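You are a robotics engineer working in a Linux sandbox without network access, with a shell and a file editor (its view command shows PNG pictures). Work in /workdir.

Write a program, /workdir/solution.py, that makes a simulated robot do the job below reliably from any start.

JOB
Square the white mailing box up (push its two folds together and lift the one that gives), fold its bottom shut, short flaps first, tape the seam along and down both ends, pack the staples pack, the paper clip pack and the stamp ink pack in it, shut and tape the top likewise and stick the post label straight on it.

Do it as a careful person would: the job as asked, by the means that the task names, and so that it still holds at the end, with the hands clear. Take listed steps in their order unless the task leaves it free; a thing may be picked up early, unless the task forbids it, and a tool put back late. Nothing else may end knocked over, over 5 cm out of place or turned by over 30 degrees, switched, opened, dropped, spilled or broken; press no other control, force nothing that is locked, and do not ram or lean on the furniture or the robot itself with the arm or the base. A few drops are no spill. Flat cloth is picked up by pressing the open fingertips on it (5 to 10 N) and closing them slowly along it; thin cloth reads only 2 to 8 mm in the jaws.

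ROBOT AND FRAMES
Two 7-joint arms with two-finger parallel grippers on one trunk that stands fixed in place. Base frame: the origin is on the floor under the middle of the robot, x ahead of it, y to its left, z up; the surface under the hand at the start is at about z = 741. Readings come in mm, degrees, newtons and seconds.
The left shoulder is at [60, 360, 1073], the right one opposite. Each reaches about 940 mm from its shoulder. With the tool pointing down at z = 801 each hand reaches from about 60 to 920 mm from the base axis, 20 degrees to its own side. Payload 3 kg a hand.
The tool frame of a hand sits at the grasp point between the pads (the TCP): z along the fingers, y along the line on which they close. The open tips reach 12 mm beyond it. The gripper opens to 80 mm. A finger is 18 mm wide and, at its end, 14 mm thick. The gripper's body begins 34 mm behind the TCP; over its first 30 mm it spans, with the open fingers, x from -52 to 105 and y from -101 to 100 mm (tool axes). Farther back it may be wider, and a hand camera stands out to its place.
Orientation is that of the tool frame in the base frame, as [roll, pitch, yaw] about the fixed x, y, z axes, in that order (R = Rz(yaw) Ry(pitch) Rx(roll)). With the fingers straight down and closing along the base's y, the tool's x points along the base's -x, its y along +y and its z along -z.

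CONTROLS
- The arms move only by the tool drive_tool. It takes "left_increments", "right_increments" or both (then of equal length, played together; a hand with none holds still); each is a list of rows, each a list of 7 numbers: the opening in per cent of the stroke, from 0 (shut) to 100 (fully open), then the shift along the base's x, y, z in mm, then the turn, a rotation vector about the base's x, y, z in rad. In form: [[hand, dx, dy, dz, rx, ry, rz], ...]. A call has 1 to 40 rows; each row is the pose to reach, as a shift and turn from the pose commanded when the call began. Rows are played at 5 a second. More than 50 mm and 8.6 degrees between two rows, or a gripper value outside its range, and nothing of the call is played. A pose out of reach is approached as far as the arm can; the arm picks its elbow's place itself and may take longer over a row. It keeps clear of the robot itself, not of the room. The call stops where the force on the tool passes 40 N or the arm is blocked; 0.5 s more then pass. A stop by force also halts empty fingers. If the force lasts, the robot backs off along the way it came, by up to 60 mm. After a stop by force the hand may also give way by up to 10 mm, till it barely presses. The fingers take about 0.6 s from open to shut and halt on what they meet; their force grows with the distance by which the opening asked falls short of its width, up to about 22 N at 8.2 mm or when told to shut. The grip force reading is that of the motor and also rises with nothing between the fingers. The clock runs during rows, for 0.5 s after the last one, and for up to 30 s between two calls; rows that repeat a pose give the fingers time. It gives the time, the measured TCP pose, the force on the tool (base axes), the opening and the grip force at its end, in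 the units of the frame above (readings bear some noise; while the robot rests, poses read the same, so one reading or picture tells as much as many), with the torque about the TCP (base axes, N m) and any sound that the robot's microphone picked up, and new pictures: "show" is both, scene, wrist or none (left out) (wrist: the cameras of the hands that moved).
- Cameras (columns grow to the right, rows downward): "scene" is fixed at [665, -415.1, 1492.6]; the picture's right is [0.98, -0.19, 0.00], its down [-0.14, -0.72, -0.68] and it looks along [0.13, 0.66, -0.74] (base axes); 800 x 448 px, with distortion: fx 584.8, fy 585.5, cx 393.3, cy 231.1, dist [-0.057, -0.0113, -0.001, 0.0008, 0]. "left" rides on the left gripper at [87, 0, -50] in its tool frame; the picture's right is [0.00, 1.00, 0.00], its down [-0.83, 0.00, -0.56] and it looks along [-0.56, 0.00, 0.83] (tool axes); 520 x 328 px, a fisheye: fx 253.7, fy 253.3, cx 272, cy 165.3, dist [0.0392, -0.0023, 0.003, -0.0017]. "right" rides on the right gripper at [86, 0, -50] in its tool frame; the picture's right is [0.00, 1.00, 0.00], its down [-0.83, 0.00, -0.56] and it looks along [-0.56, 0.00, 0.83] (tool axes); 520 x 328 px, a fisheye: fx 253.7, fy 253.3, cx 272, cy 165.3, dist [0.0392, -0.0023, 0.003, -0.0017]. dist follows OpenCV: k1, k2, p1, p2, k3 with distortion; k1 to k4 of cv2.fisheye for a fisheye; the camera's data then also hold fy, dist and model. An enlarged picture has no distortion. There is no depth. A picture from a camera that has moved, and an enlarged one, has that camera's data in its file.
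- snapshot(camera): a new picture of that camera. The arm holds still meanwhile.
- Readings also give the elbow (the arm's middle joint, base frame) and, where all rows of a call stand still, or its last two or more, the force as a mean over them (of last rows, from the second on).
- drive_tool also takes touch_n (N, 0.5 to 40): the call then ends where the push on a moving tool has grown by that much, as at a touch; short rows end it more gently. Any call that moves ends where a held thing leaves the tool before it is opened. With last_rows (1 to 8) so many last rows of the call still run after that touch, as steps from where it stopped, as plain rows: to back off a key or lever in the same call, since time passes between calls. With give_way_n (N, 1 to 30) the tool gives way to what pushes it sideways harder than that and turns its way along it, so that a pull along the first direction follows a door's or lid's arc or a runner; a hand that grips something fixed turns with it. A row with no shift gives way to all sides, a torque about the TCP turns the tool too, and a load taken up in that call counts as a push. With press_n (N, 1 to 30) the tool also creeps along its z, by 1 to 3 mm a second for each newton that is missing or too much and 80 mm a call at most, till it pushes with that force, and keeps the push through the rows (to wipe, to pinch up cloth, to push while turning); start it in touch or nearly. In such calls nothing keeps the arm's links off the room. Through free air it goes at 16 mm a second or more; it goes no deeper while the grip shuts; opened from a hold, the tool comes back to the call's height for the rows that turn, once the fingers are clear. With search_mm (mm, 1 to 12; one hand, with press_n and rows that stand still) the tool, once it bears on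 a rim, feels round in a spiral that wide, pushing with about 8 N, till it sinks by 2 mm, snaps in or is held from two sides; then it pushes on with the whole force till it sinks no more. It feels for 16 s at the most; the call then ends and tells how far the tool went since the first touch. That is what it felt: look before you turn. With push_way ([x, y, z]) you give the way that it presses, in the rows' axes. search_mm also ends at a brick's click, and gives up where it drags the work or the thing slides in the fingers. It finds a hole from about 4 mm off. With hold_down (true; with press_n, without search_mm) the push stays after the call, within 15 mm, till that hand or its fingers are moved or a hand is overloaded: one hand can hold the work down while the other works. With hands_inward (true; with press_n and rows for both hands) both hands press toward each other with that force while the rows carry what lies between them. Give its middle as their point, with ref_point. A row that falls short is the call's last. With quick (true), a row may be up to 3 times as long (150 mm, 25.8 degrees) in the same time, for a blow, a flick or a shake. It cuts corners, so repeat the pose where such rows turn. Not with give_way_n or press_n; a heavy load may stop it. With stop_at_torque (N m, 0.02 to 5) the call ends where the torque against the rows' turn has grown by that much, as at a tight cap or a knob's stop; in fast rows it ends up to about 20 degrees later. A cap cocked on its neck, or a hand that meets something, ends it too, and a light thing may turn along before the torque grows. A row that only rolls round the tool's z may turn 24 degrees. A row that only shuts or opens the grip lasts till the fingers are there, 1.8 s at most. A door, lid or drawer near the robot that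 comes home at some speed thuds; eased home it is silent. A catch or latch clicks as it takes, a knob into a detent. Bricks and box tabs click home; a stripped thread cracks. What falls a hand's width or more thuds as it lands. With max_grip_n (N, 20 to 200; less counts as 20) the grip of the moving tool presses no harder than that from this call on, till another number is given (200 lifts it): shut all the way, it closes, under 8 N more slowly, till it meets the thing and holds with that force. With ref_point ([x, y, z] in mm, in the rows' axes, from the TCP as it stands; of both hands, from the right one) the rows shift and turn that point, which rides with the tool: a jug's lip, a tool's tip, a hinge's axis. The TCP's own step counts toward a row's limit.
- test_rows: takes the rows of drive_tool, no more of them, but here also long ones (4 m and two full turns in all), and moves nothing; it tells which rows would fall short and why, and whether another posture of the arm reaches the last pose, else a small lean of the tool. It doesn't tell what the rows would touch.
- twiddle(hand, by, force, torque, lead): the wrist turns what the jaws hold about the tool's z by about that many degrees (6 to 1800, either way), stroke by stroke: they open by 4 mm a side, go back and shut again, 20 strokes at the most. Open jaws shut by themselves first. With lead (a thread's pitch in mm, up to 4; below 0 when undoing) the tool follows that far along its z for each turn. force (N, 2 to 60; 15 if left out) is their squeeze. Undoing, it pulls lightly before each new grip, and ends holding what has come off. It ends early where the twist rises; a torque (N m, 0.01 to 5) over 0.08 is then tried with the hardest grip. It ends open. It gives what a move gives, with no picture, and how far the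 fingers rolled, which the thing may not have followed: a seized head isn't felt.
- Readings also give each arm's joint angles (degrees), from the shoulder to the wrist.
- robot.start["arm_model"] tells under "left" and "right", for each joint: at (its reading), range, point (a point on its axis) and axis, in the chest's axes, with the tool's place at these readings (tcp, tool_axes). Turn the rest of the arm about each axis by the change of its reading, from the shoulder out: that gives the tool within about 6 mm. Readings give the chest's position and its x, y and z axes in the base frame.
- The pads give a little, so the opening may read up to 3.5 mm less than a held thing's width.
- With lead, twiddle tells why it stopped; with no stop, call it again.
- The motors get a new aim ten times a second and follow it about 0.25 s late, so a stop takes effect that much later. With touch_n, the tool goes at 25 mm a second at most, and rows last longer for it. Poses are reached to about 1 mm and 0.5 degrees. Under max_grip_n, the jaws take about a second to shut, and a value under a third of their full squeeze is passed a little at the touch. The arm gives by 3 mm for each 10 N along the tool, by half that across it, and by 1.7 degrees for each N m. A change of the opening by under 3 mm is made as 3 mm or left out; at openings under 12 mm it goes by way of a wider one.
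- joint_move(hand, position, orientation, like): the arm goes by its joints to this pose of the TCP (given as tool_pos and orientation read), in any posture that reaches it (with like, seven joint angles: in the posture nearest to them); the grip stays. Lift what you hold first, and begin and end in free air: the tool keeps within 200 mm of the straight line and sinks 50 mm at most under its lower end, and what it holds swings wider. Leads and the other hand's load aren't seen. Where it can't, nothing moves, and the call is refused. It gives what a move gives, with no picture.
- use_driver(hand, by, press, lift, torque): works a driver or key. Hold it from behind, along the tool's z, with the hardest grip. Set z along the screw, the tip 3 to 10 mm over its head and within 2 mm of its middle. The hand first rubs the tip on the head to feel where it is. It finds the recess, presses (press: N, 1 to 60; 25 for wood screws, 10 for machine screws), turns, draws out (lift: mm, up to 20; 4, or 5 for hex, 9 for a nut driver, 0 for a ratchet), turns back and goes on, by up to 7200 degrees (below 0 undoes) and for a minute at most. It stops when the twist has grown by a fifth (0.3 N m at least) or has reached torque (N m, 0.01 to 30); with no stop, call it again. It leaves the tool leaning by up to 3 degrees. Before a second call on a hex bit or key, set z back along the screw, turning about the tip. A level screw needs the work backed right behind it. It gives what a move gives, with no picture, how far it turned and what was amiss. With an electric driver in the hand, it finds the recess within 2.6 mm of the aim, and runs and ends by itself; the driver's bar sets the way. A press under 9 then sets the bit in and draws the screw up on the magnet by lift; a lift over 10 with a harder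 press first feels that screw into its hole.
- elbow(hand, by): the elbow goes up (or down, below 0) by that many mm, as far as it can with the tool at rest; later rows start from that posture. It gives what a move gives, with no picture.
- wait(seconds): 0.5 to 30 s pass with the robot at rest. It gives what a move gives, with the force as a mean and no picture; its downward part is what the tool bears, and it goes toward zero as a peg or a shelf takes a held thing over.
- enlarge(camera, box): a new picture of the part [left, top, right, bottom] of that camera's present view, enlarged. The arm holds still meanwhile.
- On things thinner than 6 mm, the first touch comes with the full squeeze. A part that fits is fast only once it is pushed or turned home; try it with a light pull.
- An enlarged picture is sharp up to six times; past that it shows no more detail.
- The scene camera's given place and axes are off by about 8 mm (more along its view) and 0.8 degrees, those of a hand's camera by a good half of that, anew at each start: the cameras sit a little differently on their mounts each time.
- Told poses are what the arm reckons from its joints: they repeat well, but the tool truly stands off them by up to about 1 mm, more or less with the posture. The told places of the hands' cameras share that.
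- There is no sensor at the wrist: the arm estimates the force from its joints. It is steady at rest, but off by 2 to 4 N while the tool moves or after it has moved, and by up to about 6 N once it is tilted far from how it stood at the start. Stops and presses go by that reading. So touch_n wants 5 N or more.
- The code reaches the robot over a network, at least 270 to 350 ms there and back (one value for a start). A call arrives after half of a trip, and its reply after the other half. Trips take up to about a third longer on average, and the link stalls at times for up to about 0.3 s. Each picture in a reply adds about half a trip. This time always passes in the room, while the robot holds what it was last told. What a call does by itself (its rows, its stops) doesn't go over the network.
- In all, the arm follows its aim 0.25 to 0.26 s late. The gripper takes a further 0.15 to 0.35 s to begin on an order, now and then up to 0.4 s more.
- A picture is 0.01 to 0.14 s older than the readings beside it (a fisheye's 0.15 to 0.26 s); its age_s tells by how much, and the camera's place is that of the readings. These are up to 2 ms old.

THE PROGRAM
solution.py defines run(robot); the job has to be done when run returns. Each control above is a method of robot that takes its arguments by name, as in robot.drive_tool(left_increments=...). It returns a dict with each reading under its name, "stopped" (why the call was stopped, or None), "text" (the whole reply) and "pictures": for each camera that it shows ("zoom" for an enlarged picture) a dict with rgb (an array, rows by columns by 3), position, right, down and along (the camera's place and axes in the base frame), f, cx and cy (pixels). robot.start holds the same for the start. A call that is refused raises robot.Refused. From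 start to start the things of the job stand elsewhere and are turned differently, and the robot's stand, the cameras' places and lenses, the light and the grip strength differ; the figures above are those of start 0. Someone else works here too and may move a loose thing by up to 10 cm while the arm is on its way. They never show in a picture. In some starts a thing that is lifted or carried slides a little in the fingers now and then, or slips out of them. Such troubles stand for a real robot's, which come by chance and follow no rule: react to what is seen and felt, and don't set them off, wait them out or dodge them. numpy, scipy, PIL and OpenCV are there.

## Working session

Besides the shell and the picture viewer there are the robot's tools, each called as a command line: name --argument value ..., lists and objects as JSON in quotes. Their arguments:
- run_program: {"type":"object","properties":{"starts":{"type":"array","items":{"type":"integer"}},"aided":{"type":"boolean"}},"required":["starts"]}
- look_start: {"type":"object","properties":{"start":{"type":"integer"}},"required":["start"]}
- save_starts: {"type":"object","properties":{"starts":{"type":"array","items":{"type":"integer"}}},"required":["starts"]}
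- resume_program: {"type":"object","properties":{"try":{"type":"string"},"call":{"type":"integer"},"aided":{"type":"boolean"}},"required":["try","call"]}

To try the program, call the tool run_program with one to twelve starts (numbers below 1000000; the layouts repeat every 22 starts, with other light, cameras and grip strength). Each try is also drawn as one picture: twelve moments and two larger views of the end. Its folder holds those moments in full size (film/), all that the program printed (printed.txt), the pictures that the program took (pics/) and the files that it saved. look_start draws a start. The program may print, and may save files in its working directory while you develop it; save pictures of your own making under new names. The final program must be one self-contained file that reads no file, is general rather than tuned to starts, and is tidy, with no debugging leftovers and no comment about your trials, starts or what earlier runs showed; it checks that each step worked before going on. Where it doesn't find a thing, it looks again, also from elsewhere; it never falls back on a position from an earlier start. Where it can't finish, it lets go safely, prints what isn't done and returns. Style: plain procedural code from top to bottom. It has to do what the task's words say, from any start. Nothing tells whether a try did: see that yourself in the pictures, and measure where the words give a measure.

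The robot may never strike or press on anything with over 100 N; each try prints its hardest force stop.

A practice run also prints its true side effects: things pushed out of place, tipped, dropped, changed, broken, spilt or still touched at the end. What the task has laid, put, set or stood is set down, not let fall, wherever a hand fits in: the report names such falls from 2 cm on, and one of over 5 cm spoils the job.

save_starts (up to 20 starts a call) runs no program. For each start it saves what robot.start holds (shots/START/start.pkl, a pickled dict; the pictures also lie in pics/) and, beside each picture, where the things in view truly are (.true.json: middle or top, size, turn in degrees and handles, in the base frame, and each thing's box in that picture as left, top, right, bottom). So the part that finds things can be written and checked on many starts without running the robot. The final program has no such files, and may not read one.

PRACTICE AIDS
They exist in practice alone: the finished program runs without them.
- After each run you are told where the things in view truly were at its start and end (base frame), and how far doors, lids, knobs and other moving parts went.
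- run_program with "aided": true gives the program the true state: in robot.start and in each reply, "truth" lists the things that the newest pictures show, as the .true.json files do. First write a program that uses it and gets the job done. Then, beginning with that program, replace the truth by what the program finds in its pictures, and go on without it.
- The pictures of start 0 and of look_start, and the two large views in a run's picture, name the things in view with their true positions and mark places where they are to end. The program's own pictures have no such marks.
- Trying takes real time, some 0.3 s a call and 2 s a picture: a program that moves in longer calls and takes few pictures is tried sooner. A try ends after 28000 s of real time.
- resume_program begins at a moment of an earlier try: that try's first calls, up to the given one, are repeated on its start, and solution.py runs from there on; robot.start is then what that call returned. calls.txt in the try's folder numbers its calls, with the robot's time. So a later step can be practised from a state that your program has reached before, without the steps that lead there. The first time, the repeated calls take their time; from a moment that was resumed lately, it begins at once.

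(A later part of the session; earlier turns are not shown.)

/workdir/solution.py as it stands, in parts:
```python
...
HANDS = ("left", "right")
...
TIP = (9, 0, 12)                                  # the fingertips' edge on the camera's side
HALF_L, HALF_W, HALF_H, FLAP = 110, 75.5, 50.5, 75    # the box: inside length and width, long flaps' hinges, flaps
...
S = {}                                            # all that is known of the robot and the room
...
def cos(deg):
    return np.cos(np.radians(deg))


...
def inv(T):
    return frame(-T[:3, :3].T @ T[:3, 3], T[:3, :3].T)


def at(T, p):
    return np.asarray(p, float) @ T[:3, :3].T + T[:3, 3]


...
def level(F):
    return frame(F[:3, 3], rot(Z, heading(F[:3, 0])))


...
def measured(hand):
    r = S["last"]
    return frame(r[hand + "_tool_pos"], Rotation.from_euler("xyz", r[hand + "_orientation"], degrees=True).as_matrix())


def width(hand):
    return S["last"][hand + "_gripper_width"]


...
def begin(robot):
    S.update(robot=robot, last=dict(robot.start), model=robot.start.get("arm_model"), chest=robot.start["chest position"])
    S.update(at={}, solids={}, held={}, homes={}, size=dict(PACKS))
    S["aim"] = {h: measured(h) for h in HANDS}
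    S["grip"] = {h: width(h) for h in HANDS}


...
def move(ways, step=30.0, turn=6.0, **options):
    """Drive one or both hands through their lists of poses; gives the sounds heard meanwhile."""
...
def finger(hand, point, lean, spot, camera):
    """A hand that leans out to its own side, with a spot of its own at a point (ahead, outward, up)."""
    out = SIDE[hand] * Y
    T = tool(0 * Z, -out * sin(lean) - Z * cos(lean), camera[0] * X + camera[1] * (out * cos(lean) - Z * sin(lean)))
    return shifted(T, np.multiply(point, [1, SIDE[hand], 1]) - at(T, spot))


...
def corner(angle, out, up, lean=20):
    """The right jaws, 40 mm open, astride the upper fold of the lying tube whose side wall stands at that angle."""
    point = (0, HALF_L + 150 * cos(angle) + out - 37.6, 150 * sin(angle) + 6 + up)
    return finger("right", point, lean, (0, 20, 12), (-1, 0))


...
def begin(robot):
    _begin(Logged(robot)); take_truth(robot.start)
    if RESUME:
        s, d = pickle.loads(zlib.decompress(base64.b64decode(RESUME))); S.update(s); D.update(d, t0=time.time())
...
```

run_program --starts '[150,1023,139,155,135,101,37]' --aided true

```text
start 150: the program ran to its end; ended at 27 s after 30 calls; force stops 0; side effects: none; picture: runs/093_start150/film.png
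truly, at the start (base frame, mm): white mailing box middle [423.0, -593.0, 736.0], turned -163.0 degrees; staples pack middle [714.0, -456.0, 760.0], turned -142.0 degrees; white mailing box inside top [410.0, -551.0, 813.0], turned -163.0 degrees; paper clip pack middle [764.0, -531.0, 757.0], turned -152.0 degrees; stamp ink pack middle [660.0, -546.0, 760.0], turned -58.0 degrees; post label middle [185.0, -893.0, 810.0], turned -166.0 degrees; white mailing box left bottom flap middle [431.0, -502.0, 743.0], turned to 0.0 degrees (shut 90.0, open 0.0); white mailing box left wall middle [456.0, -583.0, 743.0], turned to 2.0 degrees (shut 90.0, open 0.0); white mailing box front bottom flap middle [397.0, -508.0, 736.0], turned to 0.0 degrees (shut 90.0, open 0.0); white mailing box back bottom flap middle [253.0, -553.0, 745.0], turned to 0.0 degrees (shut 90.0, open 0.0); white mailing box back wall middle [280.0, -638.0, 745.0], turned to 178.0 degrees (shut 90.0, open 0.0); white mailing box left top flap middle [481.0, -664.0, 743.0], turned to 0.0 degrees (shut 90.0, open 0.0); white mailing box front top flap middle [449.0, -678.0, 736.0], turned to 0.0 degrees (shut 90.0, open 0.0); white mailing box right bottom flap middle [221.0, -567.0, 739.0], turned to -0.0 degrees (shut 90.0, open 0.0); white mailing box right wall middle [246.0, -648.0, 739.0], turned to 2.0 degrees (shut 90.0, open 0.0); white mailing box back top flap middle [306.0, -722.0, 745.0], turned to 0.0 degrees (shut 90.0, open 0.0)
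truly, at the end (base frame, mm): white mailing box middle [423.0, -593.0, 736.0], turned -163.0 degrees; staples pack middle [714.0, -456.0, 760.0], turned -142.0 degrees; white mailing box inside top [410.0, -551.0, 813.0], turned -163.0 degrees; paper clip pack middle [764.0, -531.0, 757.0], turned -152.0 degrees; stamp ink pack middle [660.0, -546.0, 760.0], turned -58.0 degrees; post label middle [185.0, -893.0, 810.0], turned -166.0 degrees; white mailing box left bottom flap middle [431.0, -502.0, 743.0], turned to 0.0 degrees (shut 90.0, open 0.0); white mailing box left wall middle [456.0, -583.0, 743.0], turned to 2.0 degrees (shut 90.0, open 0.0); white mailing box front bottom flap middle [397.0, -508.0, 736.0], turned to 0.0 degrees (shut 90.0, open 0.0); white mailing box back bottom flap middle [253.0, -553.0, 745.0], turned to 0.0 degrees (shut 90.0, open 0.0); white mailing box back wall middle [280.0, -638.0, 745.0], turned to 178.0 degrees (shut 90.0, open 0.0); white mailing box left top flap middle [481.0, -664.0, 743.0], turned to 0.0 degrees (shut 90.0, open 0.0); white mailing box front top flap middle [449.0, -678.0, 736.0], turned to 0.0 degrees (shut 90.0, open 0.0); white mailing box right bottom flap middle [221.0, -567.0, 739.0], turned to -0.0 degrees (shut 90.0, open 0.0); white mailing box right wall middle [246.0, -648.0, 739.0], turned to 2.0 degrees (shut 90.0, open 0.0); white mailing box back top flap middle [306.0, -722.0, 745.0], turned to 0.0 degrees (shut 90.0, open 0.0)
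truly, parts that move: white mailing box left bottom flap turns from 90 (shut) to 0 (open) degrees: 0 at the start, 0 to 0 on the way, 0 at the end; white mailing box left wall turns from 90 (shut) to 0 (open) degrees: 2 at the start, 2 to 2 on the way, 2 at the end; white mailing box front bottom flap turns from 90 (shut) to 0 (open) degrees: 0 at the start, 0 to 0 on the way, 0 at the end; white mailing box back bottom flap turns from 90 (shut) to 0 (open) degrees: 0 at the start, 0 to 0 on the way, 0 at the end; white mailing box back wall turns from 90 (shut) to 0 (open) degrees: 178 at the start, 178 to 178 on the way, 178 at the end; white mailing box left top flap turns from 90 (shut) to 0 (open) degrees: 0 at the start, 0 to 0 on the way, 0 at the end; white mailing box front top flap turns from 90 (shut) to 0 (open) degrees: 0 at the start, 0 to 0 on the way, 0 at the end; white mailing box right bottom flap turns from 90 (shut) to 0 (open) degrees: -0 at the start, -0 to -0 on the way, -0 at the end
Could not find the things: the box lies beyond the left arm's reach.
  call 3
Could not find the things: the box lies beyond the left arm's reach.
  call 9
Could not find the things: the box lies beyond the left arm's reach.
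  call 15
Could not find the things: the box lies beyond the left arm's reach.
  call 21
Could not find the things: the box lies beyond the left arm's reach.
  call 27
Not done: find the things; slide the flat box clear; lift its fold; square it up; stand it bottom up; fold the bottom's short flaps; turn it for taping; fold the bottom's long flaps; tape the bottom; turn it over; spread the top's long flaps; turn it for packing; pack the staples pack; pack the paper clip pack; pack the stamp ink pack; fold the top's short flaps; turn it back for taping; fold the top's long flaps; tape the top; stick the label on; press the label down
end: step 0 calls 30 clock 0 real 45

start 1023: the program ran to its end; ended at 30 s after 30 calls; force stops 0; side effects: none; picture: runs/093_start1023/film.png
truly, at the start (base frame, mm): white mailing box middle [408.0, -615.0, 752.0], turned -167.0 degrees; staples pack middle [692.0, -483.0, 775.0], turned -137.0 degrees; white mailing box inside top [397.0, -571.0, 829.0], turned -167.0 degrees; paper clip pack middle [749.0, -553.0, 773.0], turned -147.0 degrees; stamp ink pack middle [646.0, -577.0, 776.0], turned -53.0 degrees; post label middle [226.0, -883.0, 825.0], turned -128.0 degrees; white mailing box left bottom flap middle [423.0, -524.0, 759.0], turned to 0.0 degrees (shut 90.0, open 0.0); white mailing box left wall middle [442.0, -607.0, 759.0], turned to 2.0 degrees (shut 90.0, open 0.0); white mailing box front bottom flap middle [388.0, -528.0, 752.0], turned to 0.0 degrees (shut 90.0, open 0.0); white mailing box left top flap middle [461.0, -690.0, 759.0], turned to 0.0 degrees (shut 90.0, open 0.0); white mailing box front top flap middle [428.0, -701.0, 752.0], turned to 0.0 degrees (shut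 90.0, open 0.0); white mailing box back bottom flap middle [242.0, -562.0, 760.0], turned to 0.0 degrees (shut 90.0, open 0.0); white mailing box back wall middle [262.0, -648.0, 760.0], turned to 178.0 degrees (shut 90.0, open 0.0); white mailing box right bottom flap middle [208.0, -574.0, 754.0], turned to -0.0 degrees (shut 90.0, open 0.0); white mailing box right wall middle [227.0, -656.0, 754.0], turned to 2.0 degrees (shut 90.0, open 0.0); white mailing box back top flap middle [282.0, -735.0, 760.0], turned to 0.0 degrees (shut 90.0, open 0.0)
truly, at the end (base frame, mm): white mailing box middle [408.0, -615.0, 752.0], turned -167.0 degrees; staples pack middle [692.0, -483.0, 775.0], turned -137.0 degrees; white mailing box inside top [397.0, -571.0, 829.0], turned -167.0 degrees; paper clip pack middle [749.0, -553.0, 773.0], turned -147.0 degrees; stamp ink pack middle [646.0, -577.0, 776.0], turned -53.0 degrees; post label middle [226.0, -883.0, 825.0], turned -128.0 degrees; white mailing box left bottom flap middle [423.0, -524.0, 759.0], turned to 0.0 degrees (shut 90.0, open 0.0); white mailing box left wall middle [442.0, -607.0, 759.0], turned to 2.0 degrees (shut 90.0, open 0.0); white mailing box front bottom flap middle [388.0, -528.0, 752.0], turned to 0.0 degrees (shut 90.0, open 0.0); white mailing box left top flap middle [461.0, -690.0, 759.0], turned to 0.0 degrees (shut 90.0, open 0.0); white mailing box front top flap middle [428.0, -701.0, 752.0], turned to 0.0 degrees (shut 90.0, open 0.0); white mailing box back bottom flap middle [242.0, -562.0, 760.0], turned to 0.0 degrees (shut 90.0, open 0.0); white mailing box back wall middle [262.0, -648.0, 760.0], turned to 178.0 degrees (shut 90.0, open 0.0); white mailing box right bottom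 flap middle [208.0, -574.0, 754.0], turned to -0.0 degrees (shut 90.0, open 0.0); white mailing box right wall middle [227.0, -656.0, 754.0], turned to 2.0 degrees (shut 90.0, open 0.0); white mailing box back top flap middle [282.0, -735.0, 760.0], turned to 0.0 degrees (shut 90.0, open 0.0)
truly, parts that move: white mailing box left bottom flap turns from 90 (shut) to 0 (open) degrees: 0 at the start, 0 to 0 on the way, 0 at the end; white mailing box left wall turns from 90 (shut) to 0 (open) degrees: 2 at the start, 2 to 2 on the way, 2 at the end; white mailing box front bottom flap turns from 90 (shut) to 0 (open) degrees: 0 at the start, 0 to 0 on the way, 0 at the end; white mailing box left top flap turns from 90 (shut) to 0 (open) degrees: 0 at the start, 0 to 0 on the way, 0 at the end; white mailing box front top flap turns from 90 (shut) to 0 (open) degrees: 0 at the start, 0 to 0 on the way, 0 at the end; white mailing box back bottom flap turns from 90 (shut) to 0 (open) degrees: 0 at the start, 0 to 0 on the way, 0 at the end; white mailing box back wall turns from 90 (shut) to 0 (open) degrees: 178 at the start, 178 to 178 on the way, 178 at the end; white mailing box right bottom flap turns from 90 (shut) to 0 (open) degrees: -0 at the start, -0 to -0 on the way, -0 at the end
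Could not find the things: the box lies beyond the left arm's reach.
  call 3
Could not find the things: the box lies beyond the left arm's reach.
  call 9
Could not find the things: the box lies beyond the left arm's reach.
  call 15
Could not find the things: the box lies beyond the left arm's reach.
  call 21
Could not find the things: the box lies beyond the left arm's reach.
  call 27
Not done: find the things; slide the flat box clear; lift its fold; square it up; stand it bottom up; fold the bottom's short flaps; turn it for taping; fold the bottom's long flaps; tape the bottom; turn it over; spread the top's long flaps; turn it for packing; pack the staples pack; pack the paper clip pack; pack the stamp ink pack; fold the top's short flaps; turn it back for taping; fold the top's long flaps; tape the top; stick the label on; press the label down
end: step 0 calls 30 clock 0 real 50

start 139: the program ran to its end; ended at 267 s after 122 calls; force stops 0; side effects: none; picture: runs/093_start139/film.png
truly, at the start (base frame, mm): staples pack middle [829.0, 139.0, 771.0], turned -101.0 degrees; white mailing box inside top [651.0, -142.0, 824.0], turned -110.0 degrees; paper clip pack middle [916.0, 116.0, 768.0], turned -111.0 degrees; stamp ink pack middle [849.0, 36.0, 771.0], turned -17.0 degrees; post label middle [707.0, -487.0, 820.0], turned -133.0 degrees; white mailing box back bottom flap middle [557.0, -267.0, 756.0], turned to 0.0 degrees (shut 90.0, open 0.0); white mailing box back wall middle [641.0, -298.0, 756.0], turned to 178.0 degrees (shut 90.0, open 0.0); white mailing box right bottom flap middle [549.0, -301.0, 749.0], turned to -0.0 degrees (shut 90.0, open 0.0); white mailing box back top flap middle [724.0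, -329.0, 756.0], turned to 0.0 degrees (shut 90.0, open 0.0); white mailing box front bottom flap middle [610.0, -126.0, 747.0], turned to 0.0 degrees (shut 90.0, open 0.0); white mailing box left bottom flap middle [626.0, -95.0, 753.0], turned to 0.0 degrees (shut 90.0, open 0.0); white mailing box left wall middle [705.0, -124.0, 753.0], turned to 2.0 degrees (shut 90.0, open 0.0); white mailing box front top flap middle [776.0, -188.0, 747.0], turned to 0.0 degrees (shut 90.0, open 0.0); white mailing box left top flap middle [785.0, -154.0, 753.0], turned to 0.0 degrees (shut 90.0, open 0.0); label feeder middle [732.0, -510.0, 783.0], turned -133.0 degrees; red tape gun middle [518.0, -576.0, 774.0], turned -110.0 degrees
truly, at the end (base frame, mm): white mailing box middle [631.0, -128.0, 747.0], turned -101.0 degrees; staples pack middle [829.0, 139.0, 771.0], turned -101.0 degrees; paper clip pack middle [916.0, 116.0, 768.0], turned -111.0 degrees; stamp ink pack middle [849.0, 36.0, 771.0], turned -17.0 degrees; post label middle [707.0, -487.0, 820.0], turned -133.0 degrees; white mailing box back bottom flap middle [544.0, -112.0, 900.0], turned to 0.5 degrees (shut 90.0, open 0.0); white mailing box back wall middle [631.0, -129.0, 901.0], turned to 90.3 degrees (shut 90.0, open 0.0); white mailing box right bottom flap middle [527.0, -223.0, 824.0], turned to -0.1 degrees (shut 90.0, open 0.0); white mailing box left bottom flap middle [568.0, -3.0, 824.0], turned to 0.3 degrees (shut 90.0, open 0.0); white mailing box right wall middle [611.0, -238.0, 824.0], turned to 89.7 degrees (shut 90.0, open 0.0); white mailing box left wall middle [652.0, -18.0, 824.0], turned to 89.7 degrees (shut 90.0, open 0.0); white mailing box back top flap middle [718.0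, -145.0, 901.0], turned to 0.0 degrees (shut 90.0, open 0.0); white mailing box right top flap middle [694.0, -254.0, 824.0], turned to -0.0 degrees (shut 90.0, open 0.0); white mailing box left top flap middle [735.0, -34.0, 824.0], turned to 0.0 degrees (shut 90.0, open 0.0); white mailing box front bottom flap middle [544.0, -112.0, 747.0], turned to 0.0 degrees (shut 90.0, open 0.0); order board middle [862.0, 89.0, 749.0], turned -105.0 degrees
truly, parts that move: white mailing box back bottom flap turns from 90 (shut) to 0 (open) degrees: 0 at the start, 0 to 0.5 on the way, 0.5 at the end; white mailing box back wall turns from 90 (shut) to 0 (open) degrees: 178 at the start, 45 to 178 on the way, 90.3 at the end; white mailing box right bottom flap turns from 90 (shut) to 0 (open) degrees: -0 at the start, -0.1 to -0 on the way, -0.1 at the end; white mailing box back top flap turns from 90 (shut) to 0 (open) degrees: 0 at the start, 0 to 0 on the way, 0 at the end; white mailing box front bottom flap turns from 90 (shut) to 0 (open) degrees: 0 at the start, 0 to 0 on the way, 0 at the end; white mailing box left bottom flap turns from 90 (shut) to 0 (open) degrees: 0 at the start, 0 to 0.4 on the way, 0.3 at the end; white mailing box left wall turns from 90 (shut) to 0 (open) degrees: 2 at the start, 2 to 135 on the way, 89.7 at the end; white mailing box front top flap turns from 90 (shut) to 0 (open) degrees: 0 at the start, 0 to 0 on the way, 0 at the end
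end: step 3 calls 122 clock 266 real 227

start 155: the program ran to its end; ended at 325 s after 159 calls; force stops 1, the hardest at 40 N; side effects: none; picture: runs/093_start155/film.png
truly, at the start (base frame, mm): white mailing box middle [711.0, -156.0, 734.0], turned -77.0 degrees; staples pack middle [808.0, 140.0, 757.0], turned -96.0 degrees; white mailing box inside top [667.0, -166.0, 810.0], turned -77.0 degrees; paper clip pack middle [896.0, 124.0, 755.0], turned -106.0 degrees; stamp ink pack middle [835.0, 38.0, 758.0], turned -12.0 degrees; post label middle [700.0, -484.0, 807.0], turned -121.0 degrees; white mailing box front bottom flap middle [624.0, -176.0, 734.0], turned to 0.0 degrees (shut 90.0, open 0.0); white mailing box back bottom flap middle [659.0, -322.0, 743.0], turned to 0.0 degrees (shut 90.0, open 0.0); white mailing box left bottom flap middle [620.0, -141.0, 740.0], turned to 0.0 degrees (shut 90.0, open 0.0); order board middle [845.0, 93.0, 736.0], turned -100.0 degrees; red tape gun middle [507.0, -531.0, 761.0], turned -101.0 degrees; white mailing box left wall middle [703.0, -122.0, 740.0], turned to 2.0 degrees (shut 90.0, open 0.0); white mailing box back wall middle [745.0, -302.0, 743.0], turned to 178.0 degrees (shut 90.0, open 0.0); label feeder middle [728.0, -500.0, 769.0], turned -121.0 degrees; white mailing box left top flap middle [785.0, -102.0, 740.0], turned to 0.0 degrees (shut 90.0, open 0.0)
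truly, at the end (base frame, mm): white mailing box middle [627.0, -61.0, 734.0], turned -120.0 degrees; staples pack middle [809.0, 141.0, 757.0], turned -96.0 degrees; paper clip pack middle [898.0, 125.0, 755.0], turned -106.0 degrees; stamp ink pack middle [837.0, 40.0, 758.0], turned -12.0 degrees; post label middle [700.0, -484.0, 807.0], turned -121.0 degrees; white mailing box back bottom flap middle [550.0, -17.0, 887.0], turned to 0.6 degrees (shut 90.0, open 0.0); white mailing box back wall middle [626.0, -62.0, 887.0], turned to 90.4 degrees (shut 90.0, open 0.0); white mailing box back top flap middle [703.0, -107.0, 888.0], turned to -1.3 degrees (shut 90.0, open 0.0); white mailing box right wall middle [570.0, -158.0, 810.0], turned to 89.6 degrees (shut 90.0, open 0.0); white mailing box left bottom flap middle [610.0, 77.0, 811.0], turned to 0.3 degrees (shut 90.0, open 0.0); white mailing box right bottom flap middle [497.0, -115.0, 810.0], turned to -0.2 degrees (shut 90.0, open 0.0); white mailing box right top flap middle [643.0, -201.0, 810.0], turned to -0.0 degrees (shut 90.0, open 0.0); white mailing box left wall middle [683.0, 35.0, 811.0], turned to 89.6 degrees (shut 90.0, open 0.0); white mailing box left top flap middle [756.0, -9.0, 811.0], turned to 1.1 degrees (shut 90.0, open 0.0); white mailing box front bottom flap middle [550.0, -17.0, 734.0], turned to 0.9 degrees (shut 90.0, open 0.0); white mailing box front top flap middle [703.0, -106.0, 734.0], turned to 0.2 degrees (shut 90.0, open 0.0)
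truly, parts that move: white mailing box front bottom flap turns from 90 (shut) to 0 (open) degrees: 0 at the start, 0 to 0.9 on the way, 0.9 at the end; white mailing box back bottom flap turns from 90 (shut) to 0 (open) degrees: 0 at the start, 0 to 0.6 on the way, 0.6 at the end; white mailing box left bottom flap turns from 90 (shut) to 0 (open) degrees: 0 at the start, 0 to 0.4 on the way, 0.3 at the end; white mailing box left wall turns from 90 (shut) to 0 (open) degrees: 2 at the start, 2 to 135 on the way, 89.6 at the end; white mailing box back wall turns from 90 (shut) to 0 (open) degrees: 178 at the start, 45 to 178 on the way, 90.4 at the end; white mailing box left top flap turns from 90 (shut) to 0 (open) degrees: 0 at the start, 0 to 4.1 on the way, 1.1 at the end; white mailing box back top flap turns from 90 (shut) to 0 (open) degrees: 0 at the start, -1.3 to 0 on the way, -1.3 at the end; white mailing box front top flap turns from 90 (shut) to 0 (open) degrees: 0 at the start, 0 to 0.2 on the way, 0.2 at the end
Could not square it up: stopped in row 10 (right hand): the force on the tool passed its limit at 40 N (the readings are from after the stop); the commanded pose is now the measured one.
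  call 122
end: step 3 calls 159 clock 324 real 267

start 135: the program ran to its end; ended at 260 s after 121 calls; force stops 0; side effects: none; picture: runs/093_start135/film.png
truly, at the start (base frame, mm): white mailing box middle [691.0, -114.0, 749.0], turned -101.0 degrees; staples pack middle [813.0, 150.0, 773.0], turned -97.0 degrees; white mailing box inside top [648.0, -105.0, 826.0], turned -101.0 degrees; paper clip pack middle [902.0, 133.0, 770.0], turned -107.0 degrees; stamp ink pack middle [839.0, 48.0, 773.0], turned -13.0 degrees; post label middle [753.0, -463.0, 823.0], turned -72.0 degrees; white mailing box back bottom flap middle [575.0, -243.0, 758.0], turned to 0.0 degrees (shut 90.0, open 0.0); white mailing box right bottom flap middle [572.0, -278.0, 752.0], turned to -0.0 degrees (shut 90.0, open 0.0); white mailing box back wall middle [662.0, -261.0, 758.0], turned to 178.0 degrees (shut 90.0, open 0.0); white mailing box right wall middle [655.0, -295.0, 752.0], turned to 2.0 degrees (shut 90.0, open 0.0); order board middle [850.0, 102.0, 751.0], turned -101.0 degrees; white mailing box left bottom flap middle [615.0, -63.0, 756.0], turned to 0.0 degrees (shut 90.0, open 0.0); white mailing box left wall middle [698.0, -79.0, 756.0], turned to 2.0 degrees (shut 90.0, open 0.0); white mailing box back top flap middle [749.0, -278.0, 758.0], turned to 0.0 degrees (shut 90.0, open 0.0); white mailing box right top flap middle [738.0, -312.0, 752.0], turned to -0.0 degrees (shut 90.0, open 0.0); white mailing box front bottom flap middle [604.0, -96.0, 749.0], turned to 0.0 degrees (shut 90.0, open 0.0)
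truly, at the end (base frame, mm): white mailing box middle [663.0, -96.0, 749.0], turned -98.0 degrees; staples pack middle [813.0, 150.0, 773.0], turned -97.0 degrees; paper clip pack middle [902.0, 133.0, 770.0], turned -107.0 degrees; stamp ink pack middle [840.0, 51.0, 773.0], turned -17.0 degrees; post label middle [753.0, -463.0, 823.0], turned -72.0 degrees; white mailing box back bottom flap middle [575.0, -85.0, 903.0], turned to 0.5 degrees (shut 90.0, open 0.0); white mailing box back wall middle [663.0, -98.0, 903.0], turned to 90.5 degrees (shut 90.0, open 0.0); white mailing box left bottom flap middle [595.0, 26.0, 826.0], turned to 0.4 degrees (shut 90.0, open 0.0); white mailing box right bottom flap middle [563.0, -195.0, 826.0], turned to -0.1 degrees (shut 90.0, open 0.0); white mailing box left wall middle [680.0, 14.0, 826.0], turned to 89.5 degrees (shut 90.0, open 0.0); white mailing box right wall middle [647.0, -208.0, 826.0], turned to 89.5 degrees (shut 90.0, open 0.0); white mailing box back top flap middle [751.0, -111.0, 903.0], turned to -0.2 degrees (shut 90.0, open 0.0); white mailing box right top flap middle [731.0, -220.0, 826.0], turned to -0.0 degrees (shut 90.0, open 0.0); white mailing box left top flap middle [763.0, 0.0, 826.0], turned to 1.3 degrees (shut 90.0, open 0.0); white mailing box front bottom flap middle [575.0, -83.0, 749.0], turned to 0.0 degrees (shut 90.0, open 0.0); order board middle [850.0, 102.0, 751.0], turned -101.0 degrees
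truly, parts that move: white mailing box back bottom flap turns from 90 (shut) to 0 (open) degrees: 0 at the start, 0 to 0.5 on the way, 0.5 at the end; white mailing box right bottom flap turns from 90 (shut) to 0 (open) degrees: -0 at the start, -0.1 to -0 on the way, -0.1 at the end; white mailing box back wall turns from 90 (shut) to 0 (open) degrees: 178 at the start, 45 to 178 on the way, 90.5 at the end; white mailing box right wall turns from 90 (shut) to 0 (open) degrees: 2 at the start, 2 to 135 on the way, 89.5 at the end; white mailing box left bottom flap turns from 90 (shut) to 0 (open) degrees: 0 at the start, 0 to 0.4 on the way, 0.4 at the end; white mailing box left wall turns from 90 (shut) to 0 (open) degrees: 2 at the start, 2 to 135 on the way, 89.5 at the end; white mailing box back top flap turns from 90 (shut) to 0 (open) degrees: 0 at the start, -0.2 to 0 on the way, -0.2 at the end; white mailing box right top flap turns from 90 (shut) to 0 (open) degrees: -0 at the start, -0 to -0 on the way, -0 at the end
end: step 3 calls 121 clock 259 real 229

start 101: the program ran to its end; ended at 252 s after 120 calls; force stops 0; side effects: none; picture: runs/093_start101/film.png
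truly, at the start (base frame, mm): white mailing box middle [724.0, -136.0, 749.0], turned -86.0 degrees; staples pack middle [827.0, 139.0, 772.0], turned -98.0 degrees; white mailing box inside top [679.0, -139.0, 825.0], turned -86.0 degrees; paper clip pack middle [915.0, 119.0, 769.0], turned -108.0 degrees; stamp ink pack middle [850.0, 36.0, 772.0], turned -14.0 degrees; post label middle [765.0, -531.0, 822.0], turned -98.0 degrees; white mailing box back bottom flap middle [646.0, -291.0, 757.0], turned to 0.2 degrees (shut 90.0, open 0.0); white mailing box front bottom flap middle [635.0, -142.0, 749.0], turned to 0.0 degrees (shut 90.0, open 0.0); white mailing box left bottom flap middle [636.0, -107.0, 755.0], turned to 0.0 degrees (shut 90.0, open 0.0); white mailing box back wall middle [734.0, -285.0, 757.0], turned to 178.0 degrees (shut 90.0, open 0.0); red tape gun middle [604.0, -532.0, 775.0], turned -111.0 degrees; white mailing box left wall middle [721.0, -101.0, 755.0], turned to 2.0 degrees (shut 90.0, open 0.0); white mailing box back top flap middle [823.0, -279.0, 757.0], turned to 0.0 degrees (shut 90.0, open 0.0); white mailing box front top flap middle [812.0, -129.0, 749.0], turned to 0.0 degrees (shut 90.0, open 0.0); white mailing box left top flap middle [806.0, -95.0, 755.0], turned to 0.0 degrees (shut 90.0, open 0.0); label feeder middle [797.0, -535.0, 784.0], turned -98.0 degrees
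truly, at the end (base frame, mm): white mailing box middle [632.0, -95.0, 748.0], turned -89.0 degrees; staples pack middle [827.0, 139.0, 772.0], turned -99.0 degrees; paper clip pack middle [914.0, 119.0, 769.0], turned -109.0 degrees; stamp ink pack middle [850.0, 37.0, 772.0], turned -15.0 degrees; post label middle [765.0, -531.0, 822.0], turned -98.0 degrees; white mailing box back bottom flap middle [543.0, -98.0, 902.0], turned to 0.5 degrees (shut 90.0, open 0.0); white mailing box back wall middle [632.0, -96.0, 902.0], turned to 90.6 degrees (shut 90.0, open 0.0); white mailing box right bottom flap middle [550.0, -209.0, 825.0], turned to -0.1 degrees (shut 90.0, open 0.0); white mailing box left bottom flap middle [544.0, 14.0, 825.0], turned to 0.3 degrees (shut 90.0, open 0.0); white mailing box left wall middle [629.0, 17.0, 825.0], turned to 89.4 degrees (shut 90.0, open 0.0); white mailing box back top flap middle [721.0, -94.0, 902.0], turned to 0.0 degrees (shut 90.0, open 0.0); white mailing box right wall middle [635.0, -207.0, 825.0], turned to 89.4 degrees (shut 90.0, open 0.0); white mailing box left top flap middle [714.0, 19.0, 825.0], turned to 0.0 degrees (shut 90.0, open 0.0); white mailing box right top flap middle [720.0, -205.0, 825.0], turned to -0.0 degrees (shut 90.0, open 0.0); white mailing box front bottom flap middle [543.0, -97.0, 748.0], turned to 0.0 degrees (shut 90.0, open 0.0); order board middle [862.0, 90.0, 750.0], turned -103.0 degrees
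truly, parts that move: white mailing box back bottom flap turns from 90 (shut) to 0 (open) degrees: 0.2 at the start, 0.2 to 0.5 on the way, 0.5 at the end; white mailing box front bottom flap turns from 90 (shut) to 0 (open) degrees: 0 at the start, 0 to 0 on the way, 0 at the end; white mailing box left bottom flap turns from 90 (shut) to 0 (open) degrees: 0 at the start, 0 to 0.4 on the way, 0.3 at the end; white mailing box back wall turns from 90 (shut) to 0 (open) degrees: 178 at the start, 45 to 178 on the way, 90.6 at the end; white mailing box left wall turns from 90 (shut) to 0 (open) degrees: 2 at the start, 2 to 135 on the way, 89.4 at the end; white mailing box back top flap turns from 90 (shut) to 0 (open) degrees: 0 at the start, 0 to 0 on the way, 0 at the end; white mailing box front top flap turns from 90 (shut) to 0 (open) degrees: 0 at the start, 0 to 0.1 on the way, 0.1 at the end; white mailing box left top flap turns from 90 (shut) to 0 (open) degrees: 0 at the start, 0 to 0 on the way, 0 at the end
end: step 3 calls 120 clock 251 real 230

start 37: the program ran to its end; ended at 260 s after 123 calls; force stops 0; side effects: none; picture: runs/093_start37/film.png
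truly, at the start (base frame, mm): white mailing box middle [701.0, -101.0, 733.0], turned -70.0 degrees; staples pack middle [796.0, 181.0, 757.0], turned -96.0 degrees; white mailing box inside top [659.0, -117.0, 810.0], turned -70.0 degrees; paper clip pack middle [885.0, 165.0, 754.0], turned -106.0 degrees; stamp ink pack middle [824.0, 79.0, 757.0], turned -12.0 degrees; post label middle [748.0, -431.0, 806.0], turned -119.0 degrees; white mailing box front bottom flap middle [617.0, -132.0, 733.0], turned to 0.0 degrees (shut 90.0, open 0.0); white mailing box left bottom flap middle [609.0, -98.0, 740.0], turned to 0.0 degrees (shut 90.0, open 0.0); white mailing box back bottom flap middle [669.0, -273.0, 742.0], turned to 0.0 degrees (shut 90.0, open 0.0); order board middle [834.0, 134.0, 735.0], turned -100.0 degrees; white mailing box left wall middle [689.0, -68.0, 740.0], turned to 2.0 degrees (shut 90.0, open 0.0); white mailing box left top flap middle [768.0, -39.0, 740.0], turned to 0.0 degrees (shut 90.0, open 0.0); white mailing box back wall middle [753.0, -242.0, 742.0], turned to 178.0 degrees (shut 90.0, open 0.0)
truly, at the end (base frame, mm): white mailing box middle [632.0, -94.0, 733.0], turned -97.0 degrees; staples pack middle [796.0, 181.0, 757.0], turned -96.0 degrees; paper clip pack middle [885.0, 165.0, 754.0], turned -106.0 degrees; stamp ink pack middle [824.0, 79.0, 757.0], turned -12.0 degrees; post label middle [748.0, -431.0, 806.0], turned -119.0 degrees; white mailing box back bottom flap middle [544.0, -84.0, 886.0], turned to 0.5 degrees (shut 90.0, open 0.0); white mailing box back wall middle [632.0, -95.0, 887.0], turned to 90.4 degrees (shut 90.0, open 0.0); white mailing box right bottom flap middle [534.0, -195.0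, 810.0], turned to -0.1 degrees (shut 90.0, open 0.0); white mailing box left bottom flap middle [562.0, 27.0, 810.0], turned to 0.3 degrees (shut 90.0, open 0.0); white mailing box left wall middle [646.0, 16.0, 810.0], turned to 89.6 degrees (shut 90.0, open 0.0); white mailing box right wall middle [618.0, -206.0, 810.0], turned to 89.6 degrees (shut 90.0, open 0.0); white mailing box back top flap middle [720.0, -106.0, 887.0], turned to 0.0 degrees (shut 90.0, open 0.0); white mailing box left top flap middle [730.0, 6.0, 810.0], turned to 0.0 degrees (shut 90.0, open 0.0); white mailing box right top flap middle [702.0, -216.0, 810.0], turned to -0.0 degrees (shut 90.0, open 0.0); white mailing box front bottom flap middle [544.0, -83.0, 733.0], turned to 0.0 degrees (shut 90.0, open 0.0); order board middle [834.0, 134.0, 735.0], turned -100.0 degrees
truly, parts that move: white mailing box front bottom flap turns from 90 (shut) to 0 (open) degrees: 0 at the start, 0 to 0 on the way, 0 at the end; white mailing box left bottom flap turns from 90 (shut) to 0 (open) degrees: 0 at the start, 0 to 0.3 on the way, 0.3 at the end; white mailing box back bottom flap turns from 90 (shut) to 0 (open) degrees: 0 at the start, 0 to 0.5 on the way, 0.5 at the end; white mailing box left wall turns from 90 (shut) to 0 (open) degrees: 2 at the start, 2 to 135 on the way, 89.6 at the end; white mailing box left top flap turns from 90 (shut) to 0 (open) degrees: 0 at the start, 0 to 0 on the way, 0 at the end; white mailing box back wall turns from 90 (shut) to 0 (open) degrees: 178 at the start, 45 to 178 on the way, 90.4 at the end; white mailing box back top flap turns from 90 (shut) to 0 (open) degrees: 0 at the start, 0 to 0 on the way, 0 at the end; white mailing box front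 top flap turns from 90 (shut) to 0 (open) degrees: 0 at the start, 0 to 0.1 on the way, 0.1 at the end
end: step 3 calls 123 clock 259 real 224
```

```bash
cd /workdir; grep -n "" runs/093_start155/log.txt | sed -n '/lift its/,$p' | grep -v "File\|^[0-9]*:    \|Traceback" | cut -c1-210 | head -40; for s in 139 135 101 37; do grep -A7 "square it up" runs/093_start$s/log.txt | grep travel | cut -c1-120; done; sed -n '/^def corner/,/^def squaring/p' p/3ways.py; sed -n '/^def hand_balls/,/^def block/p' p/2kin.py; sed -n '/^def dev_fail/,/^def /p' p/dev.py; grep -n "^def " o2.py
```

```text
45:78  == 2 lift its fold call 78 clock 155 real 144 cpu 38
46:78  travel right [ 50.8 -61.8 -74.2 150.3 -62.5  73.1  42. ] room 24
47:81    locate tape gun rec 15 0.73 moved [ 0.1  0.1 -0. ] err [-0.8  0.3 -0.1  0.1]
48:82  travel left [ 38.9  44.  -12.   92.   11.8  45.2 -94.5] room 35
49:85  travel right [ -86.6   72.1   81.3  143.5  -85.9   70.6 -188.9] room 17
50:85  route right free 46 ends 46
51:95    check box rec 16 0.68 moved [2.4 0.1 0.1] err [ 1.2  0.1 -0.1 -0.2] [ 2.  0.  0. -0. -0.] [-0.  0.  0.  0. -0.]
52:98  felt [np.float64(0.3999999999998636), np.float64(0.3999999999998636)]
53:102  travel left [ 35.9   9.1  -0.2 112.3   3.2  55.6 -42.3] room 36
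54:105  travel right [-92.6  56.3 114.2 141.7 -51.4  73.1   4.3] room 32
55:110    locate box rec 17 0.67 moved [ 0.4  0.1 -0.1] err [-1.7 -0.3 -0.1 -0.4] [25.  0.  0. -0. -0.] [ 1.  0. -0. -0. -0.]
56:110  == 3 square it up call 110 clock 226 real 194 cpu 42
57:111  travel left [  57.5   51.5  -34.7   90.    35.6   50.  -107. ] room 34
58:114  travel right [-86.6  44.7  75.3 148.9 -61.4  26.6  66.2] room 25
59:119    check box rec 18 0.69 moved [2.3 0.9 0.3] err [ 0.6  0.5 -0.1 -0.1] [24.  0.  0. -0.  0.] [-0.  0.  0.  0.  0.]
60:122 !!   ! 122 drive_tool stopped in row 10 (right hand): the force on the tool passed its limit at 40 N (the readings are from after the stop); the commanded pose is now the measured on
72:<run_path>.Trouble: stopped in row 10 (right hand): the force on the tool passed its limit at 40 N (the readings are from after the stop); the commanded pose is now the measured one
73:
74:122  at call 122 L [667.9  26.9 747.3] F[2.4 0.1 0.1] w50.2 R [ 557.3 -195.7  891.5] F[-2.2 -1.1  1.1] w41.2 stopped in row 10 (right hand): the force on the tool passed its limit at 40 N (the readings are f
75:125  baw=100 lw=80 rw=80
76:127  travel right [-92.7  56.5 113.9 142.1 -51.9  72.9   4.5] room 32
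77:130  travel left [ 36.    9.4  -0.2 112.4   3.2  55.3 -42.3] room 36
78:134    locate box rec 20 0.62 moved [ 2.8 38.8 -0.6] err [-1.3  0.5 -0.1  0. ] [30.  0.  0. -0.  0.] [ 0.  0.  0. -0.  0.]
79:135  travel left [  46.7   48.6  -25.1   89.8   25.6   47.4 -105.6] room 19
80:138  travel right [-78.6  42.8  75.4 145.5 -58.2  26.1  70.5] room 28
81:143    check box rec 21 0.73 moved [2.1 1.  0.2] err [ 0.8  1.5 -0.1  0.3] [30.  0.  0. -0.  0.] [-0.  0.  0.  0.  0.]
82:146  square L [693.9  70.6 748. ] F[ 2.5  0.9 -0.7] w50.2 R [ 587.6 -138.6  892.8] F[-3.5 -4.6 19.4] w43.6 
83:148  over L [771.6 223.8 956.5] F[ 1.7 -1.3 -0.4] w50.2 R [636.8 -40.3 856.6] F[-11.9 -10.8  21.2] w38.3 
84:151  travel right [-70.6  49.3 105.8 122.7 -47.6  75.7  -3.2] room 50
85:154  travel left [ 92.3   7.2 -67.1 113.9  10.7  60.7 -46.4] room 37
86:159    locate box rec 22 0.64 moved [-1.5 -9.2 -3.6] err [-1.  -1.2 -0.1 -0.6] [90.  0.  0. -0. -0.] [-0.  0.  0. -0. -0.]
98  travel left [ 54.3  47.7 -28.1  90.6  27.6  48.7 -85.3] room 34
101  travel right [ -2.3  14.3  -1.2 132.3  35.7  36.1 -22.2] room 42
115  travel right [ 27.8 -13.3 -13.9 130.3  -0.9  59.4 -36.5] room 44
118  travel left [ 30.4  10.1   1.2 102.8   2.7  64.1 -42.3] room 38
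97  travel left [ 51.2  49.1 -28.7  87.8  28.1  50.4 -85.7] room 37
100  travel right [ -2.1  19.5   0.9 123.9  32.4  38.6 -18.8] room 50
114  travel right [ 25.8  -5.9 -11.  122.1   1.6  60.6 -39.8] room 52
117  travel left [ 28.1  11.6   0.5 100.2   2.8  65.2 -42.7] room 40
97  travel left [ 62.1  44.3 -35.9 101.1  34.6  46.1 -79.4] room 34
100  travel right [ -2.1  21.9   0.4 119.5  29.4  43.7 -25.5] room 54
113  travel right [ 24.5 -11.2  -8.3 128.1   1.   59.8 -37.8] room 46
116  travel left [ 29.4   6.4   0.4 107.4   2.9  63.2 -41.7] room 35
99  travel left [ 58.2  47.9 -33.5  96.1  34.3  46.7 -88. ] room 36
102  travel right [ -2.5  18.2   2.1 128.9  34.5  35.6 -22.1] room 45
116  travel right [ 27.8 -10.2 -11.5 129.2   0.5  57.6 -37.6] room 45
119  travel left [ 41.3   7.3 -12.1 108.7   4.7  61.2 -43.1] room 35
def corner(angle, out, up, lean=20):
    """The right jaws, 40 mm open, astride the upper fold of the lying tube whose side wall stands at that angle."""
    point = (0, HALF_L + 150 * cos(angle) + out - 37.6, 150 * sin(angle) + 6 + up)
    return finger("right", point, lean, (0, 20, 12), (-1, 0))


def squaring_ways(start):
def hand_balls(opening):
    return np.vstack([HAND_BALLS, [(0, s * (opening / 2 + y), z, r) for s in (-1, 1) for y, z, r in ((7, 2, 10), (12, -22, 14))]])


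def balls(hand, Q):
    """The arm, its hand and the hand's load as balls: their middles for each row of Q, and their radii."""
    T, points, axes = chain(hand, Q)
    name, hold = S["held"].get(hand, (None, None))
    own = np.vstack([hand_balls(S["grip"][hand])] + [(*at(inv(hold), middle), r) for *middle, r in LOAD_BALLS.get(name, [])])
    elbow, wrist, along = points[:, 3], points[:, 5], axes[:, 4]
    along = along * np.sign(np.sum(along * (wrist - elbow), 1, keepdims=True))
    lobe = -SIDE[hand] * axes[:, 5]
    arm = [elbow + 52 * axes[:, 3], elbow - 52 * axes[:, 3], points[:, 2], (points[:, 1] + points[:, 2]) / 2]
    arm += [wrist - back * along + out * lobe for back, out in ((300, 0), (220, 0), (165, 55), (85, 85), (0, 80), (0, 0))]
    middles = np.concatenate([np.stack(arm, 1), own[:, :3] @ T[:, :3, :3].transpose(0, 2, 1) + T[:, None, :3, 3]], 1)
    return middles, np.r_[60, 60, 60, 60, 60, 60, 52, 46, 58, 58, own[:, 3]]


def block(T, low, high):
def dev_fail():
    log("".join(traceback.format_exc().splitlines(True)[1:])[-1200:]); st("at call %d" % D["calls"]); print("  call", D["calls"]); record("fail", None, pictures(["left", "right", "scene"])); log(angles())
def dev_end():
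8:def devroom(i):
12:def rec(r,n=None):
23:def sheet(ims,cols=3,W=520,H=328,name='a'):
30:def upr(p,m=None):
33:def dev(d):
43:def overlay(p,blocks,others=[],s=2,sp=4,crop=True,hidden=False):
51:def fresh(): return D['T']
52:def tp(d,name=None):
54:def recs(runs,sel=lambda d:True):
64:def seen(*a,**k): pass
65:def held(*a,**k): D['held']=a
66:def log(*a,**k): print(*a)
```

```bash
cd /workdir && cat > exp/sq.py <<'E'

def run(robot):
    begin(robot)
    def near(push, lean, up=1):
        return finger("left", (0, HALF_L - push + 18 * cos(lean), up), lean, TIP, (0, 1))
    F = level(measured("left") @ inv(near(2, 22)))
    S["aim"] = {"left": F @ near(2, 22), "right": F @ corner(70, -2, -2)}
    S["grip"] = {"left": 50, "right": 40}
    def show(w):
        r = S["last"]
        print(w, [(at(inv(F), r[h + "_tool_pos"])[1:].round(1).tolist(), (F[:3, :3].T @ r[h + "_wrist_force"]).round().tolist()) for h in HANDS], width("right"), r.get("heard"), str(r["stopped"])[:70])
    show("start")
    for group in GROUPS:
        with suppress(Trouble):
            move({"left": [F @ near(k[4], k[3]) for k in group], "right": [F @ corner(*k[:3]) for k in group]}, step=3, **OPT)
        show(group[-1])
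        if S["last"]["stopped"]: print(S["last"]["text"][:330])
E
cat > mksq.sh <<'E'
(cat final_084.py exp/sq.py; echo "OPT={}"; echo "$1") > solution.py
E
sh mksq.sh 'GROUPS=[[(78,-2,-5,27,2),(84,-1,-7,27,-6),(90,0,-7.5,27,-14)],[(84,-1,-7,27,-6),(90,0,-7.5,27,-14)]]'; python3 -c "import ast;ast.parse(open('solution.py').read())"
```

```text
(no output)
```

resume_program --try "093_start155" --call 121

```text
start 155: the program ran to its end; ended at 256 s after 2 calls; force stops 0; side effects: ct box right is still touched; ct box back is still touched; ct box left is still touched; picture: runs/094_start155/film.png
truly, at the start (base frame, mm): white mailing box middle [711.0, -156.0, 734.0], turned -77.0 degrees; staples pack middle [808.0, 140.0, 757.0], turned -96.0 degrees; white mailing box inside top [667.0, -166.0, 810.0], turned -77.0 degrees; paper clip pack middle [896.0, 124.0, 755.0], turned -106.0 degrees; stamp ink pack middle [835.0, 38.0, 758.0], turned -12.0 degrees; post label middle [700.0, -484.0, 807.0], turned -121.0 degrees; white mailing box front bottom flap middle [624.0, -176.0, 734.0], turned to 0.0 degrees (shut 90.0, open 0.0); white mailing box back bottom flap middle [659.0, -322.0, 743.0], turned to 0.0 degrees (shut 90.0, open 0.0); white mailing box left bottom flap middle [620.0, -141.0, 740.0], turned to 0.0 degrees (shut 90.0, open 0.0); order board middle [845.0, 93.0, 736.0], turned -100.0 degrees; red tape gun middle [507.0, -531.0, 761.0], turned -101.0 degrees; white mailing box left wall middle [703.0, -122.0, 740.0], turned to 2.0 degrees (shut 90.0, open 0.0); white mailing box back wall middle [745.0, -302.0, 743.0], turned to 178.0 degrees (shut 90.0, open 0.0); label feeder middle [728.0, -500.0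, 769.0], turned -121.0 degrees; white mailing box left top flap middle [785.0, -102.0, 740.0], turned to 0.0 degrees (shut 90.0, open 0.0)
truly, at the end (base frame, mm): white mailing box middle [614.0, -87.0, 734.0], turned -116.0 degrees; staples pack middle [808.0, 140.0, 757.0], turned -96.0 degrees; white mailing box inside top [574.0, -68.0, 810.0], turned -116.0 degrees; paper clip pack middle [896.0, 124.0, 755.0], turned -106.0 degrees; stamp ink pack middle [835.0, 38.0, 758.0], turned -12.0 degrees; post label middle [700.0, -484.0, 807.0], turned -121.0 degrees; white mailing box left wall middle [663.0, 13.0, 810.0], turned to 90.1 degrees (shut 90.0, open 0.0); white mailing box right wall middle [565.0, -188.0, 811.0], turned to 90.1 degrees (shut 90.0, open 0.0); white mailing box back wall middle [614.0, -87.0, 887.0], turned to 89.9 degrees (shut 90.0, open 0.0); white mailing box left bottom flap middle [586.0, 50.0, 810.0], turned to 0.3 degrees (shut 90.0, open 0.0); white mailing box left top flap middle [739.0, -24.0, 810.0], turned to 0.0 degrees (shut 90.0, open 0.0); white mailing box right bottom flap middle [488.0, -150.0, 810.0], turned to -0.2 degrees (shut 90.0, open 0.0); white mailing box right top flap middle [641.0, -225.0, 810.0], turned to -0.0 degrees (shut 90.0, open 0.0); white mailing box back bottom flap middle [534.0, -48.0, 887.0], turned to 0.6 degrees (shut 90.0, open 0.0); white mailing box back top flap middle [694.0, -126.0, 887.0], turned to 0.0 degrees (shut 90.0, open 0.0); white mailing box front bottom flap middle [534.0, -48.0, 734.0], turned to 0.0 degrees (shut 90.0, open 0.0)
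truly, parts that move: white mailing box front bottom flap turns from 90 (shut) to 0 (open) degrees: 0 at the start, 0 to 0 on the way, 0 at the end; white mailing box back bottom flap turns from 90 (shut) to 0 (open) degrees: 0 at the start, 0 to 0.6 on the way, 0.6 at the end; white mailing box left bottom flap turns from 90 (shut) to 0 (open) degrees: 0 at the start, 0 to 0.4 on the way, 0.3 at the end; white mailing box left wall turns from 90 (shut) to 0 (open) degrees: 2 at the start, 2 to 90.2 on the way, 90.1 at the end; white mailing box back wall turns from 90 (shut) to 0 (open) degrees: 178 at the start, 89.9 to 178 on the way, 89.9 at the end; white mailing box left top flap turns from 90 (shut) to 0 (open) degrees: 0 at the start, 0 to 0 on the way, 0 at the end; white mailing box back top flap turns from 90 (shut) to 0 (open) degrees: 0 at the start, 0 to 0 on the way, 0 at the end; white mailing box front top flap turns from 90 (shut) to 0 (open) degrees: 0 at the start, 0 to 0 on the way, 0 at the end
start [([120.8, 16.1], [2.0, 2.0, -4.0]), ([-148.1, 154.7], [-2.0, -7.0, 10.0])] 41.9 None None
(90, 0, -7.5, 27, -14) [([137.4, 17.6], [0.0, 5.0, -2.0]), ([-97.6, 162.3], [-3.0, -6.0, 20.0])] 43.9 None None
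(90, 0, -7.5, 27, -14) [([137.4, 17.7], [3.0, 3.0, -2.0]), ([-97.8, 162.3], [-1.0, -7.0, 21.0])] 43.6 None None
```

```bash
cd /workdir && python3 - <<'E'
s=open('exp/sq.py').read()
s=s.replace('''    F = level(measured("left") @ inv(near(2, 22)))
    S["aim"] = {"left": F @ near(2, 22), "right": F @ corner(70, -2, -2)}
''','''    F = level(measured("left") @ inv(near(-1, 27)))
''')
open('exp/sq.py','w').write(s)
E
sh mksq.sh 'GROUPS=[[(84,-1,-7,27,-6),(90,0,-7.5,27,-14)]]'; python3 -c "import ast;ast.parse(open('solution.py').read())"
```

```text
(no output)
```

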